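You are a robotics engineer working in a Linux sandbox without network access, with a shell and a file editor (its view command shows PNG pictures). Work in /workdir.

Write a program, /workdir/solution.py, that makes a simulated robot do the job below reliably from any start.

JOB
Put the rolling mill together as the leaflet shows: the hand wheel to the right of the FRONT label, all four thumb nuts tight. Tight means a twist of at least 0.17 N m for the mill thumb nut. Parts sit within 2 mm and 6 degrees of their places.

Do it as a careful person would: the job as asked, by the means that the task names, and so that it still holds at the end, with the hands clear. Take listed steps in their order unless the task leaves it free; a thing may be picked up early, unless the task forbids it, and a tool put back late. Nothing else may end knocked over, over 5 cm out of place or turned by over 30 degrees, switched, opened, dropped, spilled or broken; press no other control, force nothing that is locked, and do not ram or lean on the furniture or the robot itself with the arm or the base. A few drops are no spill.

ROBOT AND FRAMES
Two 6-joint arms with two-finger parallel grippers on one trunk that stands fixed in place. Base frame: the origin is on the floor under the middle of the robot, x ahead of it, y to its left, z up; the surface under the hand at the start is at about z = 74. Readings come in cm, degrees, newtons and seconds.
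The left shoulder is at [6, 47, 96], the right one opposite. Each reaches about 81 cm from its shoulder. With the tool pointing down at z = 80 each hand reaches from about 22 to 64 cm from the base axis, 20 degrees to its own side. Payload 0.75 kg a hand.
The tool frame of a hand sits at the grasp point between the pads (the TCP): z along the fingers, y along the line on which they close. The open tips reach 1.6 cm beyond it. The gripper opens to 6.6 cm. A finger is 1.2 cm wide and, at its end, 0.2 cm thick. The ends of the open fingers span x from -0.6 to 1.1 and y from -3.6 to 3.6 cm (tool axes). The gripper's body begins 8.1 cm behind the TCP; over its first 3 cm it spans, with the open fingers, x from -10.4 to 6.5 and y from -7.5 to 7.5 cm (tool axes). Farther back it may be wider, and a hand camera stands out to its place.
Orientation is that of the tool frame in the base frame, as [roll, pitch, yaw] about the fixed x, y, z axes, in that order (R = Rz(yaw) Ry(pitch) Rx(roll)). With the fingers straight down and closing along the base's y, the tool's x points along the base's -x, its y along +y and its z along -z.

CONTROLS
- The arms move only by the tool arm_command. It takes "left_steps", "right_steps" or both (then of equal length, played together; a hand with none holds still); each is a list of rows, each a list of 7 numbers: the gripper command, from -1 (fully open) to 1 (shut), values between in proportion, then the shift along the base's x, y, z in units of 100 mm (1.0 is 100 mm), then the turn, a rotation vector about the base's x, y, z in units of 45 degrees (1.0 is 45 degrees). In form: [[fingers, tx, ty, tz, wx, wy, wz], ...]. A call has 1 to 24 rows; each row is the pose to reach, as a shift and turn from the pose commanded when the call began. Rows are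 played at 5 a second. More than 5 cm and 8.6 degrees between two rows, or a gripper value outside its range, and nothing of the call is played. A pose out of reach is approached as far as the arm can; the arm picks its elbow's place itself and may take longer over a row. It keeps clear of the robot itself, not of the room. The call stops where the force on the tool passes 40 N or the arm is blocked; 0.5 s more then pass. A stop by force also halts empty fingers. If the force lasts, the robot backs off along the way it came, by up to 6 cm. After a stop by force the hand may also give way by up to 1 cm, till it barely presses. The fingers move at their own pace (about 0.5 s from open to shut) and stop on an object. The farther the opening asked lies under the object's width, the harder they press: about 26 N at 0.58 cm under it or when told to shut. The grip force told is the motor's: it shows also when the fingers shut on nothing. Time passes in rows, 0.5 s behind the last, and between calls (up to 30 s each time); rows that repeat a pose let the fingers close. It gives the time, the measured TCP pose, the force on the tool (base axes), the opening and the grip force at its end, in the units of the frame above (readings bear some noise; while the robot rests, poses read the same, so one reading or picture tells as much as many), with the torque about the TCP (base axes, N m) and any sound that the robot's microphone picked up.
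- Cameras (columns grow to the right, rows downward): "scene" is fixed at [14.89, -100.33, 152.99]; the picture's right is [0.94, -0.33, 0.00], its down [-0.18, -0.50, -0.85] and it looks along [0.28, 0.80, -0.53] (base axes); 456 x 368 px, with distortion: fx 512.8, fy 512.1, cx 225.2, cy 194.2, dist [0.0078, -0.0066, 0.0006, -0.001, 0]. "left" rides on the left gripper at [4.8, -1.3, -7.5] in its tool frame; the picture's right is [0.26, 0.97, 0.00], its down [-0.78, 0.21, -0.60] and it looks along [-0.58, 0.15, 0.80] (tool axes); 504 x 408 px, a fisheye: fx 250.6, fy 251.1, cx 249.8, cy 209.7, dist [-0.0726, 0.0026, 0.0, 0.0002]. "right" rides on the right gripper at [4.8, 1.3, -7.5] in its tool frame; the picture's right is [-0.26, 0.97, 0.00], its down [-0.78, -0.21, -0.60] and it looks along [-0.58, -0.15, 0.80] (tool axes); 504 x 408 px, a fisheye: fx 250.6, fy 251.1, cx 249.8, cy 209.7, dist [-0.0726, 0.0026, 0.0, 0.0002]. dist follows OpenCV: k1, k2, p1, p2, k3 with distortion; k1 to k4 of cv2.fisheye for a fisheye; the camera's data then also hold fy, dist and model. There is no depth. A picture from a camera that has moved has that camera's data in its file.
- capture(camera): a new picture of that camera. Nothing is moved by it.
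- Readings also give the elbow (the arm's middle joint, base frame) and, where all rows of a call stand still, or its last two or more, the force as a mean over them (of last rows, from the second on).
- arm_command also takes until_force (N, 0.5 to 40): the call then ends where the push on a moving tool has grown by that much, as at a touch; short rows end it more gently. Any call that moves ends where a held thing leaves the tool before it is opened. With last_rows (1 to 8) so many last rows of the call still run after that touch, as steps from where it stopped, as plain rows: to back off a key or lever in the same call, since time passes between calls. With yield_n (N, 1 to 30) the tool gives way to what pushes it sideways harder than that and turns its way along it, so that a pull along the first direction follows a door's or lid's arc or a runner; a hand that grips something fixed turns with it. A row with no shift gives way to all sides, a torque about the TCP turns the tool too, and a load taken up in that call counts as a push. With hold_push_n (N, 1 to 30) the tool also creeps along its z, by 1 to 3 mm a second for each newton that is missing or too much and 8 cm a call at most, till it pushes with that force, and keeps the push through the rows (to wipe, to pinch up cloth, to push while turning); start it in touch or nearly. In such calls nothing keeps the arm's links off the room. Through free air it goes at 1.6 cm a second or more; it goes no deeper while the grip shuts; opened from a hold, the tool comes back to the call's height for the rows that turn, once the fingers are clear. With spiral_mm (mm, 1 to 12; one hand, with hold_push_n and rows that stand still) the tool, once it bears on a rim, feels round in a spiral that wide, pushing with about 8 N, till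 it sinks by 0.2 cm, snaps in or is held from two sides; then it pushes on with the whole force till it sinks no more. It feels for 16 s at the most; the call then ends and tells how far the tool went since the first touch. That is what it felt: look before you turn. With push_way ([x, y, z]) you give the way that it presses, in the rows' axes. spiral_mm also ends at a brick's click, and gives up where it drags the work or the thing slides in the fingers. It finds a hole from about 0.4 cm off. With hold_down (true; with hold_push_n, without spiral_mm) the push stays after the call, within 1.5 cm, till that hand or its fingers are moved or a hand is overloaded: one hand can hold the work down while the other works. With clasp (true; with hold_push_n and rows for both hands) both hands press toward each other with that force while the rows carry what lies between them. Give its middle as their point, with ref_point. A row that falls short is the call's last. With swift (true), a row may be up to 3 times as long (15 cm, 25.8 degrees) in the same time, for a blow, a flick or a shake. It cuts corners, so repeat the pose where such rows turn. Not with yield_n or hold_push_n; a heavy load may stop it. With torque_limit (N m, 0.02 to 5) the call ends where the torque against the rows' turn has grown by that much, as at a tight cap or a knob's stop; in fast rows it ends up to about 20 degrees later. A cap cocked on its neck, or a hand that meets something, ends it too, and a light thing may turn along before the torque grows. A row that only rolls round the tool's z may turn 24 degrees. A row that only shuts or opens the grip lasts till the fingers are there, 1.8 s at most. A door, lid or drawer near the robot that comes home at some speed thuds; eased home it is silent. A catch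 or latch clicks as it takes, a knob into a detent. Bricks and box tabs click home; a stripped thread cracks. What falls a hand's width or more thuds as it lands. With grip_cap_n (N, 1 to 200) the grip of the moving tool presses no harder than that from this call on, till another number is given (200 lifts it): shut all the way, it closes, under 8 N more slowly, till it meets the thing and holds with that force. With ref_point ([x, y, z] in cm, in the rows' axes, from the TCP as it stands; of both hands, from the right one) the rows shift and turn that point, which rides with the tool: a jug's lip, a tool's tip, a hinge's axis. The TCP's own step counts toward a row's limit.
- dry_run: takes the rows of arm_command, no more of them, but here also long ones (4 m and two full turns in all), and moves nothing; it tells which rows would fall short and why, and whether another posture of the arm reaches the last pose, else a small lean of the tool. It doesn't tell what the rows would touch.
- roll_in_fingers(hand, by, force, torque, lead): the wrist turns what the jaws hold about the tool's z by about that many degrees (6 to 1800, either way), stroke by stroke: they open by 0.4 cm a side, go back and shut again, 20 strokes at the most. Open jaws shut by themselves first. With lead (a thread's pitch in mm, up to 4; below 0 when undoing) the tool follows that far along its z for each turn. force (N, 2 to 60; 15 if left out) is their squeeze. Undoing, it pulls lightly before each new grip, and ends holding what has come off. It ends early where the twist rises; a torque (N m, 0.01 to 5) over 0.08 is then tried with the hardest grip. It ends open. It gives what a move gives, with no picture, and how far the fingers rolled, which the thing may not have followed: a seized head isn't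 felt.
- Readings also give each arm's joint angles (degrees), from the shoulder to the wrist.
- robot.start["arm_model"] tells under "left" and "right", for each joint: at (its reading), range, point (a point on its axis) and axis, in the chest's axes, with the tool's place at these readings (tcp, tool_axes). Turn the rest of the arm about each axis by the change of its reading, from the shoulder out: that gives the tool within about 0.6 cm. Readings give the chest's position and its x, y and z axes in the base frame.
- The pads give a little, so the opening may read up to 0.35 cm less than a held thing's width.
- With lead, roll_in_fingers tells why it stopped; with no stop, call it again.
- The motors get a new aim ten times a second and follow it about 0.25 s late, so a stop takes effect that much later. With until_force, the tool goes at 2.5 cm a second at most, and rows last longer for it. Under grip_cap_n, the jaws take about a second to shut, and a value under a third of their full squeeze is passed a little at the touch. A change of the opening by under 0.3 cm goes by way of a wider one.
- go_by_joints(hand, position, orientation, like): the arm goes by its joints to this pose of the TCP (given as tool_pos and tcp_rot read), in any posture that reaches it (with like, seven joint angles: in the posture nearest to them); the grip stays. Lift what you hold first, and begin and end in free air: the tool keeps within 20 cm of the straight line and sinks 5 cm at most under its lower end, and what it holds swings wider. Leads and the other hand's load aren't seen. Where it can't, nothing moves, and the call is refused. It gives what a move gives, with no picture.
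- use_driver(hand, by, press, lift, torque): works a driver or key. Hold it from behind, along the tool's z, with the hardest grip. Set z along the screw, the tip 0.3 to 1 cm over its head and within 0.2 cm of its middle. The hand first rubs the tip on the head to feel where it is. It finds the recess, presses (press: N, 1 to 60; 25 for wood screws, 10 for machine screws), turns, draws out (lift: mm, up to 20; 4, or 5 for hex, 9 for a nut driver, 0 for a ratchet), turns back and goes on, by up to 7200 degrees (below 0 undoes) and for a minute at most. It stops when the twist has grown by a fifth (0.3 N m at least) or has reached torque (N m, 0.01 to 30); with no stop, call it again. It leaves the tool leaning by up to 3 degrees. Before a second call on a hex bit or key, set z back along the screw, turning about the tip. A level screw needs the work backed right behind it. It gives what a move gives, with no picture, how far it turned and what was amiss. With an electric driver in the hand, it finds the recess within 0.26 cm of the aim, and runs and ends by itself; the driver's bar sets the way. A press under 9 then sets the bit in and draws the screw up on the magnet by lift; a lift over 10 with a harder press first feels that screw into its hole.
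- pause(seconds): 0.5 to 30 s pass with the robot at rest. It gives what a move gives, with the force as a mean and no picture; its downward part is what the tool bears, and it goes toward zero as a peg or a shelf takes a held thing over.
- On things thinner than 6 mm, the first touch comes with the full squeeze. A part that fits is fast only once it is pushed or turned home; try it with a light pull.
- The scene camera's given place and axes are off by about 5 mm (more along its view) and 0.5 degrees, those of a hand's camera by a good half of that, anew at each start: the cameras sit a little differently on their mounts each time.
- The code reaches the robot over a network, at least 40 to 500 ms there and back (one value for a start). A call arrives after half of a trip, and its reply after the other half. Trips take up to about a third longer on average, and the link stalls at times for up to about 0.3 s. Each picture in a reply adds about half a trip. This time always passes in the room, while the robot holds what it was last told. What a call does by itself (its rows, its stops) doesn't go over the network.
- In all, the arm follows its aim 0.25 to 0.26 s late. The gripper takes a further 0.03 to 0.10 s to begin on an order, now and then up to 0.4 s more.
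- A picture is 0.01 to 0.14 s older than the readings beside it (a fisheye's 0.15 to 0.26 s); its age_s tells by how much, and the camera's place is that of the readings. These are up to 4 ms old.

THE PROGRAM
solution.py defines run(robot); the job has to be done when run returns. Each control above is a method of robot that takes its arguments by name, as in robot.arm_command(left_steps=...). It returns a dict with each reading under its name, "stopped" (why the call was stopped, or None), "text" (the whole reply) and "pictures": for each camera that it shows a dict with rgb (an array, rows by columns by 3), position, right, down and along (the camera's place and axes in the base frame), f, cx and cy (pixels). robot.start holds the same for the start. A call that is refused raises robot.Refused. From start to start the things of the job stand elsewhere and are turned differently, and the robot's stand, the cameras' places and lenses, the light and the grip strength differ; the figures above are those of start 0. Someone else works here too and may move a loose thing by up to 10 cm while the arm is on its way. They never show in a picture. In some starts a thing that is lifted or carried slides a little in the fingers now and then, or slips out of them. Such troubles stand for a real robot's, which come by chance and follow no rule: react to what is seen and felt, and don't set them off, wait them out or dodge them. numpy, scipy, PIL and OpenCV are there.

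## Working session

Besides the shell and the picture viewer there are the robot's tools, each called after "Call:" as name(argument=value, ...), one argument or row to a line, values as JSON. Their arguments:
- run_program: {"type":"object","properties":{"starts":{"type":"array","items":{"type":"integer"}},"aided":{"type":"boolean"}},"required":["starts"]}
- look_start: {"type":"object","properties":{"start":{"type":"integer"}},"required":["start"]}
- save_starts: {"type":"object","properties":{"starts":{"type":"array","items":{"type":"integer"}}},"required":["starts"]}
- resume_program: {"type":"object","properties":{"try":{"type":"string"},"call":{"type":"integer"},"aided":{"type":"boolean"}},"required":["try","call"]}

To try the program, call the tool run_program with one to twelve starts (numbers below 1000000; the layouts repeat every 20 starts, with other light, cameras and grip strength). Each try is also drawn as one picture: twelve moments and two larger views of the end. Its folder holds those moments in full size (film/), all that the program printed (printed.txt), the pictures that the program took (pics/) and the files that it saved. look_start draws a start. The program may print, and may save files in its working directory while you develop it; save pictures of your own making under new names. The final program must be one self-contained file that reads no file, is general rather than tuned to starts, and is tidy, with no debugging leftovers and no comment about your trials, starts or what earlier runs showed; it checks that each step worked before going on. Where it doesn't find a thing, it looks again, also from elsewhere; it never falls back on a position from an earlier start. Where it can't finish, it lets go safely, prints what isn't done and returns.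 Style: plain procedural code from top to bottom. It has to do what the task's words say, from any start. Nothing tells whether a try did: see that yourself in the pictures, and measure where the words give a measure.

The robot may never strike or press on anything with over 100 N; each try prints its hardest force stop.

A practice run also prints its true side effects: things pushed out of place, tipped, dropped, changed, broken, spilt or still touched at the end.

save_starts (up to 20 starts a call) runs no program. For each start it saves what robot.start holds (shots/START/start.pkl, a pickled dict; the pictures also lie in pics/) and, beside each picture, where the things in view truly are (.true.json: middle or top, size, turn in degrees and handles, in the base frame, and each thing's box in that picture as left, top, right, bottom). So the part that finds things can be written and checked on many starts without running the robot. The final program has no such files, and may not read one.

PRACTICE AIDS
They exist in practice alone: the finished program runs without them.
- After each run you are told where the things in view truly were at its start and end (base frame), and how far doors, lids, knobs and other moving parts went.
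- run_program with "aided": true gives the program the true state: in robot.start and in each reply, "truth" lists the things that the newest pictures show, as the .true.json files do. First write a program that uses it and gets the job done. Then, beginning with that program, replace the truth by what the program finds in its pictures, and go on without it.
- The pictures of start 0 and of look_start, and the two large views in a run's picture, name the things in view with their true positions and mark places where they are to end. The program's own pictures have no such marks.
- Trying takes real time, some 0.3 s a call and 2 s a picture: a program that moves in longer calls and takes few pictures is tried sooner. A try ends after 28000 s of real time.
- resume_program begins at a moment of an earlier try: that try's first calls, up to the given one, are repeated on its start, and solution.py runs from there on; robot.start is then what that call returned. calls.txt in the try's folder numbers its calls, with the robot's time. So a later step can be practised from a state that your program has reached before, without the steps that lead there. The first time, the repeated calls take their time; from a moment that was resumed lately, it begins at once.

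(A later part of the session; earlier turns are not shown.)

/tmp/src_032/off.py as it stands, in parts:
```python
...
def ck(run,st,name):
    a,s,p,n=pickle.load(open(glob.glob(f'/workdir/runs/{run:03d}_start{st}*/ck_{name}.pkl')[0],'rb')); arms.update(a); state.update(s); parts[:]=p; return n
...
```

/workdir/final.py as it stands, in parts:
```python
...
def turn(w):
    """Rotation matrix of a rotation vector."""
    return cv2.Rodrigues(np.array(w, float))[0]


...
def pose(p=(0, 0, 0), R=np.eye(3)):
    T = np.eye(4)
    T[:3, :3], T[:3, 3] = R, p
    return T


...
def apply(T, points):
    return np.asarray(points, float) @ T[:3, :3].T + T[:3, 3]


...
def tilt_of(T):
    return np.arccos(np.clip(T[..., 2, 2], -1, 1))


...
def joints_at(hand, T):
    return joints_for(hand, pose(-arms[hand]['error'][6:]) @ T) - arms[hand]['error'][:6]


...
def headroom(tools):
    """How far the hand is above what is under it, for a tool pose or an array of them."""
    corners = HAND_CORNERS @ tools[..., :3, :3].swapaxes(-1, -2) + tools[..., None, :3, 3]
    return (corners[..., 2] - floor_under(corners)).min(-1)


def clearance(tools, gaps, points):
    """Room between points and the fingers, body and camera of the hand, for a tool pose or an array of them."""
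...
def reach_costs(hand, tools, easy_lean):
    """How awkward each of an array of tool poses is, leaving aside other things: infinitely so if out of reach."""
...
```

```bash
cd /workdir/src; export OMP_NUM_THREADS=1 OPENBLAS_NUM_THREADS=1; sed -n 3,12p p3_fit.py; sed -n '/^def shape/,/^$/p' p2_shapes.py; cat > t49.py <<'E'
from off import *
ck(45,202,1); p=max((p for p in parts if p['kind']=='bronze'),key=lambda p:p['pose'][0,3])
E=SHAPES['bronze']['edges'][:,:3]; print(len(E),len(SHAPES['bronze']['cloud']))
def quality(G):
    x,y,z=(G[:,:3,:3].swapaxes(1,2)@(E.T-G[:,:3,3:])).swapaxes(0,1)
    pad=(abs(x-.37)<.35+.1*(1.4-z))&(z<1.3)
    hi,lo=np.where(pad,y,-9),np.where(pad,y,9); i,j,n=hi.argmax(1),lo.argmin(1),np.arange(len(G)); hi,lo=hi.max(1),lo.min(1)
    return y.max(1)-hi+lo-y.min(1),np.arctan2(np.hypot(x[n,i]-x[n,j],z[n,i]-z[n,j]),hi-lo)/DEG,hi,lo
rng=np.random.default_rng(0)
for T in (pose((71.85,24.14,75.26),turn(np.array([17.89,15.22,98.35])*DEG)),pose((73.73,22.52,74.78),turn(107*DEG*Z))):
    p['pose']=T; N=60000
    U=np.array([pose(T[:3,3]+rng.uniform(-.7,.7,3),turn(Z*rng.uniform(-50,20)*DEG)@turn(Y*(180-rng.uniform(25,55))*DEG)@turn(Z*rng.uniform(-180,180)*DEG))@pose(-TIPS) for _ in range(N)])
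    c=reach_costs('left',U,35); U,c=U[c<np.inf],c[c<np.inf]; o,a,hi,lo=quality(inv(T)@U); k=(o<.7)&(abs(hi+lo)<.6); U,c,o,a,hi,lo=(v[k] for v in (U,c,o,a,hi,lo)); print(len(U))
    for gone in ((),('roller',)):
        pts=np.vstack([apply(q['pose'],SHAPES[q['kind']]['cloud']) for q in parts if q['kind'] not in gone])
        room=np.concatenate([clearance(U[k:k+500],(hi-lo)[k:k+500]+1.3,pts) for k in range(0,len(U),500)]); ok=np.flatnonzero(room>.05); print(gone,len(ok))
        for k in ok[np.argsort((o+a/60)[ok])][:5]:
            g=inv(T)@U[k]; print('   over %.2f ang %.0f w %.2f room %.2f head %.2f lean %.0f elbow %.0f'%(o[k],a[k],hi[k]-lo[k],room[k],headroom(U[k]),180-tilt_of(U[k])/DEG,joints_at('left',U[k])[2]/DEG),apply(g,TIPS),g[:3,1])
E
python3 t49.py
```

```text
def finger_solids(gap, margin=0.0):
    """The two fingers as convex solids in the tool frame."""
    blade = [(0.87, 0, 1.5), (-0.12, 0, 1.5), (0.87, 0.21, 1.5), (-0.12, 0.21, 1.5), (-2.72, 0.73, -5.7),
             (-2.72, 2.65, -5.7), (1.95, 0.55, -3.9), (1.95, 2.55, -3.9), (-2.05, 2.55, -3.9), (2.0, 0.73, -5.7),
             (2.0, 2.65, -5.7)]
    heel = [(x, y, z) for x, z in ((1.8, -3.8), (2.65, -4.6), (2.8, -5.2), (2.6, -5.8), (2.0, -8.1), (-2.2, -8.1))
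            for y in (0.15 - 0.1 * z, 2.67)]
    parts = [p + margin * np.sign(p - p.mean(0)) * [1, 0.5, 1] for p in (np.array(blade), np.array(heel))]
    return [(p + [0, gap / 2, 0]) * [1, s, 1] for p in parts for s in (1, -1)]

def shape(edges, solids):
    return {'edges': np.vstack(edges), 'solids': solids, 'faces': [faces_of(s) for s in solids],
            'corners': np.vstack(solids), 'cloud': cloud_of(solids)}
190 82
857
() 52
   over 0.02 ang 2 w 4.13 room 0.40 head 0.69 lean 40 elbow 44 [-0.07 -0.36  0.54] [ 0.8  -0.6   0.02]
   over 0.01 ang 5 w 4.13 room 0.28 head 0.57 lean 41 elbow 45 [-0.16 -0.38  0.37] [ 0.79 -0.61 -0.01]
   over 0.03 ang 4 w 4.14 room 0.21 head 0.66 lean 43 elbow 46 [-0.24 -0.33  0.38] [ 0.79 -0.62 -0.04]
   over 0.03 ang 4 w 4.14 room 0.24 head 0.83 lean 42 elbow 45 [-0.38 -0.01  0.45] [ 0.78 -0.62 -0.04]
   over 0.08 ang 2 w 4.17 room 0.26 head 0.49 lean 39 elbow 37 [ 0.02 -0.08  0.16] [ 0.79 -0.6  -0.12]
('roller',) 165
   over 0.02 ang 2 w 4.13 room 0.49 head 0.69 lean 40 elbow 44 [-0.07 -0.36  0.54] [ 0.8  -0.6   0.02]
   over 0.00 ang 4 w 4.30 room 0.21 head 0.18 lean 40 elbow 38 [-0.4  -0.08  0.01] [ 0.8  -0.56 -0.22]
   over 0.02 ang 3 w 4.12 room 0.31 head 0.72 lean 46 elbow 50 [-0.33 -0.47  0.55] [ 0.77 -0.64 -0.02]
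   over 0.01 ang 5 w 4.13 room 0.50 head 0.57 lean 41 elbow 45 [-0.16 -0.38  0.37] [ 0.79 -0.61 -0.01]
   over 0.03 ang 4 w 4.14 room 0.42 head 0.66 lean 43 elbow 46 [-0.24 -0.33  0.38] [ 0.79 -0.62 -0.04]
146
() 3
   over 0.45 ang 6 w 3.75 room 0.09 head 0.79 lean 41 elbow 40 [ 0.38 -0.08  0.54] [ 0.83 -0.56 -0.07]
   over 0.49 ang 6 w 3.74 room 0.13 head 0.60 lean 41 elbow 38 [ 0.34 -0.07  0.43] [ 0.78 -0.61  0.11]
   over 0.67 ang 11 w 3.52 room 0.06 head 0.47 lean 42 elbow 38 [ 0.04 -0.35  0.43] [ 0.9  -0.41 -0.17]
('roller',) 43
   over 0.00 ang 8 w 4.09 room 0.13 head 0.16 lean 45 elbow 41 [ 0.02 -0.4  -0.19] [ 0.72 -0.69 -0.  ]
   over 0.12 ang 2 w 4.01 room 0.27 head 1.03 lean 44 elbow 43 [ 0.11 -0.33  0.67] [ 0.79 -0.62  0.  ]
   over 0.15 ang 2 w 4.12 room 0.12 head 0.32 lean 44 elbow 39 [-0.29 -0.52  0.26] [ 0.82 -0.54 -0.16]
   over 0.17 ang 2 w 4.02 room 0.33 head 0.68 lean 46 elbow 46 [ 0.2  -0.16  0.45] [ 0.78 -0.62 -0.06]
   over 0.17 ang 2 w 4.13 room 0.14 head 0.23 lean 51 elbow 49 [ 0.05 -0.36  0.29] [ 0.78 -0.6  -0.21]
```

```bash
cd /workdir/src; cat order.txt; wc -l p*.py; cat t49.py; cat t48.py
```

```text
p1_geometry p2_shapes p2c_parts p3a_view p3_fit p4_eye p5_motion p6_room p7_sight p8_find p9_plan pa_steps pb_run x2
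   147 p1_geometry.py
    92 p2_shapes.py
    60 p2b_dev.py
   110 p2c_parts.py
   157 p3_fit.py
    22 p3a_dev.py
    52 p3a_view.py
    62 p4_eye.py
   204 p5_motion.py
    79 p6_room.py
    61 p7_sight.py
   354 p8_find.py
   242 p9_plan.py
   446 pa_steps.py
   169 pb_run.py
    11 pics.py
  2268 total
from off import *
ck(45,202,1); p=max((p for p in parts if p['kind']=='bronze'),key=lambda p:p['pose'][0,3])
E=SHAPES['bronze']['edges'][:,:3]; print(len(E),len(SHAPES['bronze']['cloud']))
def quality(G):
    x,y,z=(G[:,:3,:3].swapaxes(1,2)@(E.T-G[:,:3,3:])).swapaxes(0,1)
    pad=(abs(x-.37)<.35+.1*(1.4-z))&(z<1.3)
    hi,lo=np.where(pad,y,-9),np.where(pad,y,9); i,j,n=hi.argmax(1),lo.argmin(1),np.arange(len(G)); hi,lo=hi.max(1),lo.min(1)
    return y.max(1)-hi+lo-y.min(1),np.arctan2(np.hypot(x[n,i]-x[n,j],z[n,i]-z[n,j]),hi-lo)/DEG,hi,lo
rng=np.random.default_rng(0)
for T in (pose((71.85,24.14,75.26),turn(np.array([17.89,15.22,98.35])*DEG)),pose((73.73,22.52,74.78),turn(107*DEG*Z))):
    p['pose']=T; N=60000
    U=np.array([pose(T[:3,3]+rng.uniform(-.7,.7,3),turn(Z*rng.uniform(-50,20)*DEG)@turn(Y*(180-rng.uniform(25,55))*DEG)@turn(Z*rng.uniform(-180,180)*DEG))@pose(-TIPS) for _ in range(N)])
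    c=reach_costs('left',U,35); U,c=U[c<np.inf],c[c<np.inf]; o,a,hi,lo=quality(inv(T)@U); k=(o<.7)&(abs(hi+lo)<.6); U,c,o,a,hi,lo=(v[k] for v in (U,c,o,a,hi,lo)); print(len(U))
    for gone in ((),('roller',)):
        pts=np.vstack([apply(q['pose'],SHAPES[q['kind']]['cloud']) for q in parts if q['kind'] not in gone])
        room=np.concatenate([clearance(U[k:k+500],(hi-lo)[k:k+500]+1.3,pts) for k in range(0,len(U),500)]); ok=np.flatnonzero(room>.05); print(gone,len(ok))
        for k in ok[np.argsort((o+a/60)[ok])][:5]:
            g=inv(T)@U[k]; print('   over %.2f ang %.0f w %.2f room %.2f head %.2f lean %.0f elbow %.0f'%(o[k],a[k],hi[k]-lo[k],room[k],headroom(U[k]),180-tilt_of(U[k])/DEG,joints_at('left',U[k])[2]/DEG),apply(g,TIPS),g[:3,1])
from off import *
ck(45,202,1); p=max((p for p in parts if p['kind']=='bronze'),key=lambda p:p['pose'][0,3])
G=grips_of('bronze'); R=grips_of('bronze',rough_pinches); print(len(G[0]),len(R[0]))
print([(q['kind'],brief(q['pose'])[:3]) for q in parts if q['kind'] in ROLLERS])
for T in (pose((71.85,24.14,75.26),turn(np.array([17.89,15.22,98.35])*DEG)),pose((73.73,22.52,74.78),turn(107*DEG*Z))):
    p['pose']=T
    for gone in ((),('roller',),('wheel',),ROLLERS,ROLLERS+('board',)):
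        pts=np.vstack([apply(q['pose'],SHAPES[q['kind']]['cloud']) for q in parts if q is not p and q['kind'] not in gone]); o=[]
        for g in (G,R):
            c=pick_costs(p,*g[:3],pts); k=c.argmin(); U=T@g[0][k]
            o.append('cost %.1f n %d own %.1f w %.2f lean %.0f room %.2f head %.2f elbow %.0f'%(c[k],(c<np.inf).sum(),g[2][k],g[1][k],180-tilt_of(U)/DEG,clearance(U,g[1][k]+PLAY,pts)[0],headroom(U),joints_at('left',U)[2]/DEG) if c[k]<np.inf else 'none')
        print(gone,o)
    for g in (G,R):
        c=reach_costs('left',T@g[0],35); u=np.flatnonzero(c<np.inf); print(len(u),np.sort(clearance(T@g[0][u],g[1][u]+PLAY,obstacles(p)))[-5:] if len(u) else '')
```

```bash
cd /workdir/src; cat p9_plan.py
```

```text
# ---------------------------------------------------------------- choosing grips
# A grip is the pose of the tool in a part's own axes. Where no one grip suits both the place where a part lies
# and its seat, the part is set down on the way and gripped anew, by either hand.

PLAY, LET_GO = 1.5, 0.6
REGRIP_COST = 4.0
# The tilts, in degrees, from which parts surely drop back onto their feet.
RIGHTING = {'bronze': 22, 'double': 22, 'cap': 22, 'nut': 22, 'gear': 60, 'handle': 35}


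def pinches(kind):
    """Where the fingertips may close on a part: point, closing direction, width, cost, and whether it will do to mount it."""
    def around(count):
        return [turn(Z * np.pi * k / count)[0] for k in range(count)]

    if kind in BLOCKS:
        heights = {'bronze': (-0.35,), 'double': (0.4, -0.4), 'cap': (0.6,)}[kind]
        return [(z * Z, Y, 2.45, 0, True) for z in heights] + [((SHAPES[kind]['corners'][:, 2].max() - 0.9) * Z, X, 3.0, 1, False)]
    if kind in ROLLERS:
        return [(R @ (0, -1.2 * (kind == 'wheel'), -0.5), R @ X, 3.0, 0, True) for R in (turn(a * DEG * Y) for a in range(-30, 31, 6))]
    return {'yoke': [(-1.7 * Z, X, 3.0, 0, True), (-1.12 * Z, X, 3.0, 1, True)]
            + [(0 * Z, axis, 0.7, 5, False) for axis in around(6)],
            'nut': [(-0.25 * Z, axis, 2.35, 0, True) for axis in around(8)]
            + [(0.3 * Z, axis, 2.35, 2, False) for axis in around(8)],
            'gear': [(0.2 * Z, axis, 2.0, 0, True) for axis in around(8)]
            + [(-0.5 * Z, axis, 5.15, 3, False) for axis in around(16)[1::2]],
            'handle': [(-0.7 * Z, turn(a * DEG * Z) @ Y, 1.6, abs(a) / 10, not a) for a in (0, -20, 20)]
            + [(-0.1 * Z + y * Y, X, 1.6, 3, False) for y in (-0.3, 0.3)],
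            'frame': [(np.array([-3.9, y, 4.0]), Y, 1.8, 0, True) for y in (4.2, -4.2)]}[kind]


def rough_pinches(kind):
    """Pinches askew and off the middle, for a part that lies awkwardly."""
    chance, rows = np.random.default_rng(1), pinches(kind)
    for point, axis, width, cost, _ in rows * (900 // len(rows)):
        skew, shift = (np.cross(axis, chance.uniform(-size, size, 3)) for size in (32 * DEG, 0.3 * width))
        if nearest(np.array([point + shift]), [faces_of(SHAPES[kind]['corners'])]) < -0.35:
            yield point + shift, turn(skew) @ axis, width + 1.6 * length(skew), cost + 1 + 5 * length(skew) + 3 * length(shift), False


@functools.cache
def grips_of(kind, source=pinches):
    """All grips on a part, with their widths, their costs and whether they will do to mount it."""
    rows = []
    for point, axis, width, cost, exact in source(kind):
        for closing, angle in itertools.product((axis, -axis), np.arange(0, 360, 5)):
            along = turn(closing * angle * DEG) @ unit(closing * closing[2] - Z)
            rows.append((pose(point, np.c_[np.cross(closing, along), closing, along]) @ pose(-TIPS), width, cost, exact))
    grips, widths, costs, exact = (np.array(column) for column in zip(*rows))
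    room = np.concatenate([clearance(grips[k:k + 999], widths[k:k + 999] + PLAY, SHAPES[kind]['cloud'])
                           for k in range(0, len(grips), 999)])
    return [column[room > 0.1] for column in (grips, widths, costs + 4 * np.maximum(0.4 - room, 0), exact)]


def reach_costs(hand, tools, easy_lean):
    """How awkward each of an array of tool poses is, leaving aside other things: infinitely so if out of reach."""
    costs = np.full(len(tools), np.inf)
    wrists = tools[:, :3, 3] - HAND * tools[:, :3, 2] - SHOULDER[hand]
    down = np.flatnonzero((tools[:, 2, 2] < -0.45) & (length(wrists) < 61.5))
    if len(down):
        T = tools[down]
        q, above = joints_at(hand, T), joints_at(hand, raised(T, 4))
        room = headroom(T)
        cost = ((np.pi - tilt_of(T)) / (easy_lean * DEG)) ** 2 + 0.5 * (q[:, 5] / np.pi) ** 2 + 3 * np.maximum(0.35 - room, 0)
        cost += 1.5 * ~within_limits(q, np.array([5, 2.5, 10, 10, 8, 15]))
        cost += 2.5 * (np.minimum(q[:, 2] / DEG - 52, 0) / easy_lean) ** 2
        costs[down] = np.where(within_limits(q) & within_limits(above, -3) & (room > 0), cost, np.inf)
    return costs


def footprint(kind, T):
    return apply(T, SHAPES[kind]['cloud'])[:, :2]


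def lying(kind, spot, R):
    """The pose of a part that touches the ground at a spot."""
    return pose((*spot[:2], floor_under(spot) - (SHAPES[kind]['corners'] @ R[2]).min()), R)


def rests_for(part, rotations, mill):
    """Places on the board, or on the bench beside it, where a part can be set down, with their costs."""
    corners = SHAPES[part['kind']]['corners']
    radius = length(corners[:, :2]).max()
    spots = apply(state['home'], [(x, y, 0) for x in np.arange(0.75 * radius - 18, 10, 1.5) for y in np.arange(-28, 43, 1.5)])
    costs = 0.04 * length(spots - part['pose'][:3, 3]) + 0.03 * length(spots - mill[:3, 3])
    room = cKDTree(np.vstack([state['lane'], *state['barred']])).query(spots[:, :2])[0] - radius
    for other in parts:
        if other is not part:
            apart = cKDTree(footprint(other['kind'], other['pose'])).query(spots[:, :2])[0] - radius
            yields = (apart < 1.2) & (is_small(other) and not is_small(part))
            costs, room = costs + REGRIP_COST * yields, np.where(yields, room, np.minimum(room, apart))
    costs += 0.6 * np.maximum(4 - room, 0)
    free = (room > 1.4 - 0.1 * radius) & ((inside_board(spots) > 0.75 * radius + 1.2) | (inside_board(spots) < -radius - 2.2))
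    chosen = []
    for k in np.argsort(costs):
        if free[k] and all(length(spots[k] - spots[j]) > 4 for j in chosen):
            chosen.append(k)
    return [(lying(part['kind'], spots[k], R), costs[k] + 2 * (abs(R[2]).max() < 0.98)) for k in chosen[:40] for R in rotations]


def lyings(part):
    """The rotations in which to set a part down: upright, or leaning a little as it does. One that has fallen over
    may need to lie on another side first."""
    kind, tilt = part['kind'], tilt_of(part['pose']) / DEG
    sides = [resting(kind)]
    if kind in FALLS and tilt > (15 if kind in BLOCKS else 35):
        sides.append(turn(RIGHTING[kind] * DEG * unit(np.cross(part['pose'][2, :3] + 0.01 * Y, Z))))
    if kind in FALLS and tilt > 55:
        sides += [turn(way * fall * DEG) for fall in FALLS[kind] for way in (1, -1) if fall.max() <= 90]
    return [turn(Z * yaw * DEG) @ R for R in sides for yaw in np.arange(0, 360, 30)]


def mill_before(kind, T):
    """Points on the mill at T as it is just before the last part of a kind goes in."""
    last = max(k for k, step in enumerate(STEPS) if step[0] == kind)
    built = [('frame', pose())] + [(step[0], step[1][0]) for step in STEPS[:last]]
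    return np.vstack([apply(T @ seat, SHAPES[name]['cloud']) for name, seat in built])


def pick_costs(part, grips, widths, own, points=None):
    """How awkward each grip is on a part as it lies, for the better hand."""
    costs = np.minimum(*(reach_costs(hand, part['pose'] @ grips, 35) for hand in SIDE)) + own
    usable = np.argsort(costs)[:1500]
    room = np.zeros(len(costs))
    room[usable] = clearance(part['pose'] @ grips[usable], widths[usable] + PLAY, obstacles(part) if points is None else points)
    return costs + np.where(room > 0.05, 4 * np.maximum(0.6 - room, 0), np.inf)


def hemmed_in(part, mill):
    """Whether the mill, standing about there, would make a part much harder to pick up."""
    nearer = pose(unit((part['pose'] - mill)[:3, 3] * [1, 1, 0])) @ mill
    beside, alone = (pick_costs(part, *grips_of(part['kind'])[:3], points).min()
                     for points in (mill_before(part['kind'], nearer), np.zeros((0, 3))))
    return beside > alone + 0.3


def plan(part, seats, mill, aside=False, rough=False):
    """The hand, the grip, its width and the pose to bring a part to next, and the seat if that pose is one of the seats.

    mill is where the mill will stand by then. With aside, the part is only to be set down out of the way.
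    The more often a step has failed, the more the choice varies."""
    kind = part['kind']
    grips, widths, own, exact = grips_of(kind)
    if rough:
        more = grips_of(kind, rough_pinches)
        best = np.argsort(pick_costs(part, *more[:3]))[:300]
        grips, widths, own, exact = (np.concatenate([a, b[best]]) for a, b in zip(grips_of(kind), more))
    hands, count = list(SIDE), len(grips)
    own = own + np.random.default_rng(state['troubles']).uniform(0, max(state['tries'] - 1, 0), count)
    points = obstacles(part)
    later = np.vstack([points, mill_before(kind, mill)]) if aside else points

    def costs_at(T, easy_lean):
        return np.concatenate([reach_costs(hand, T @ grips, easy_lean) + own / 2 for hand in hands]).astype(np.float32)

    def check(k):
        around = later if k else points
        if k > len(seats):
            around = around[length(around - places[k][:3, 3]) > length(SHAPES[kind]['corners']).max()]
        usable = np.flatnonzero(costs[k] < np.inf)
        gaps = widths[usable % count] + (LET_GO if 0 < k <= len(seats) else PLAY)
        room = clearance(places[k] @ grips[usable % count], gaps, around)
        costs[k, usable] += np.where(room > 0.05, 4 * np.maximum(0.6 - room, 0), np.inf)
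        checked.add(k)

    def cheapest():
        """The cost of the best chain of moves, its first grip and its first goal."""
        while True:
            choices, onward = [], np.where(np.isnan(extras), 0, np.inf).astype(np.float32)
            for _ in range(4):
                total = costs + onward[:, None]
                holding = total.min(0)
                choices.append((holding, total.argmin(0), (costs + holding).argmin(1)))
                onward = np.where(np.isnan(extras), np.inf, (costs + holding).min(1) + extras)
            totals = [(costs[0] + holding).min() for holding, _, _ in choices]
            moves = int(np.argmin(totals[aside:])) + aside
            chain = [0]
            for _, goals, best_grips in choices[moves::-1]:
                chain.append(goals[best_grips[chain[-1]]])
            if totals[moves] == np.inf or checked.issuperset(chain):
                return totals[moves], choices[moves][2][0], chain[1]
            check(next(k for k in chain if k not in checked))

    places = [part['pose']] + [mill @ seat for seat in seats]
    extras = np.float32([np.inf] + [np.nan] * len(seats))
    costs = np.array([costs_at(places[0], 35)] + [np.where(np.tile(exact, 2), costs_at(T, 16), np.inf) for T in places[1:]])
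    checked = set(range(1, len(places))) if aside else set()
    cost, grip, goal = cheapest()
    if cost > REGRIP_COST + 1 + costs[0].min():
        rests = rests_for(part, lyings(part), mill)
        places += [T for T, _ in rests]
        extras = np.float32(np.r_[extras, [REGRIP_COST + extra for _, extra in rests]])
        costs = np.vstack([costs] + [costs_at(T, 35) for T, _ in rests])
        cost, grip, goal = cheapest()
    note('plan', kind, brief(part['pose']), 'cost %.1f' % cost, hands[grip // count], 'seat' if goal <= len(seats) else brief(places[goal]), 'lean %.0f %.0f' % tuple(180 - tilt_of(places[k] @ grips[grip % count]) / DEG for k in (0, goal)), widths[grip % count], len(checked))  # dev
    if cost > (20 if is_small(part) else 40) and not rough:
        return plan(part, seats, mill, aside, True)
    if cost == np.inf:
        lose(part, 'cannot be gripped as it seems to lie')
    seat = seats[goal - 1] if goal <= len(seats) else None
    return hands[grip // count], grips[grip % count], widths[grip % count], places[goal], seat


def lane_to(T):
    """The ground that the frame passes over on its way to T."""
    base = footprint('frame', parts[0]['pose'])[SHAPES['frame']['cloud'][:, 2] < 0.3]
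    return np.vstack([base + share * (T - parts[0]['pose'])[:2, 3] for share in np.linspace(0, 1, 12)])


def work_place():
    """The nearest place on the board where the hand that fetches the rollers can come straight down on every stud."""
    shoulder = SHOULDER[nearer_hand(apply(state['home'], CRADLES[0]))]
    fixed = cKDTree(np.vstack([footprint(p['kind'], p['pose']) for p in parts if p['kind'] in ('board', *ROLLERS)]))
    choices = []
    for x, y in itertools.product(np.arange(-14, 1), np.arange(-14, 15)):
        T = state['home'] @ pose((x, y, 0))
        reach = length((apply(T, np.insert(STUDS, 2, 0, 1)) - shoulder)[:, :2]).max()
        choices.append((5 * max(reach - 56.3, 0) + np.hypot(x, y), T))
    return next((T for _, T in sorted(choices, key=lambda c: c[0]) if fixed.query(lane_to(T))[0].min() > 1.8), state['home'])


def spins(position, count, axis=Z):
    return [pose(position, turn(axis * 2 * np.pi * k / count)) for k in range(count)]


def flips(seats):
    return seats + [seat @ spun(np.pi * X) for seat in seats]


# The steps of the leaflet: the part, the poses in the mill that are all the same to it, and the heights over them
# at which it may catch on the mill. A nut's seat here is where its thread takes.
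STEPS = ([('bronze', spins((0, y, 4.2), 2), (7.1,)) for y in (-4.2, 4.2)]
         + [('wheel', [seat for seat in spins((0, 0, 4.95), 60, Y) if seat[2, 2] > 0.75], (6.6, 1.3))]
         + [('double', flips(spins((0, y, 6.52), 2)), (5.5, 1.3)) for y in (-4.2, 4.2)]
         + [('roller', [seat for seat in spins((0, 0, 8.05), 60, Y) if seat[2, 2] > 0.75], (3.5, 1.3))]
         + [('cap', spins((0, y, 9.25), 2), (2.4, 1.3)) for y in (-4.2, 4.2)]
         + [('yoke', spins((0, 0, 11.87), 2), (2.2,))]
         + [('nut', spins((*stud, 12.7), 16), (0.7,)) for stud in STUDS]
         + [('gear', [seat @ spun(Z * np.pi / 16) for seat in spins((0, y, 12.5), 16)], (1.75,)) for y in (-4.2, 4.2)]
         + [('handle', spins((0, 0, 13.97), 4)[1::2], (1.75, 0.8))])
```

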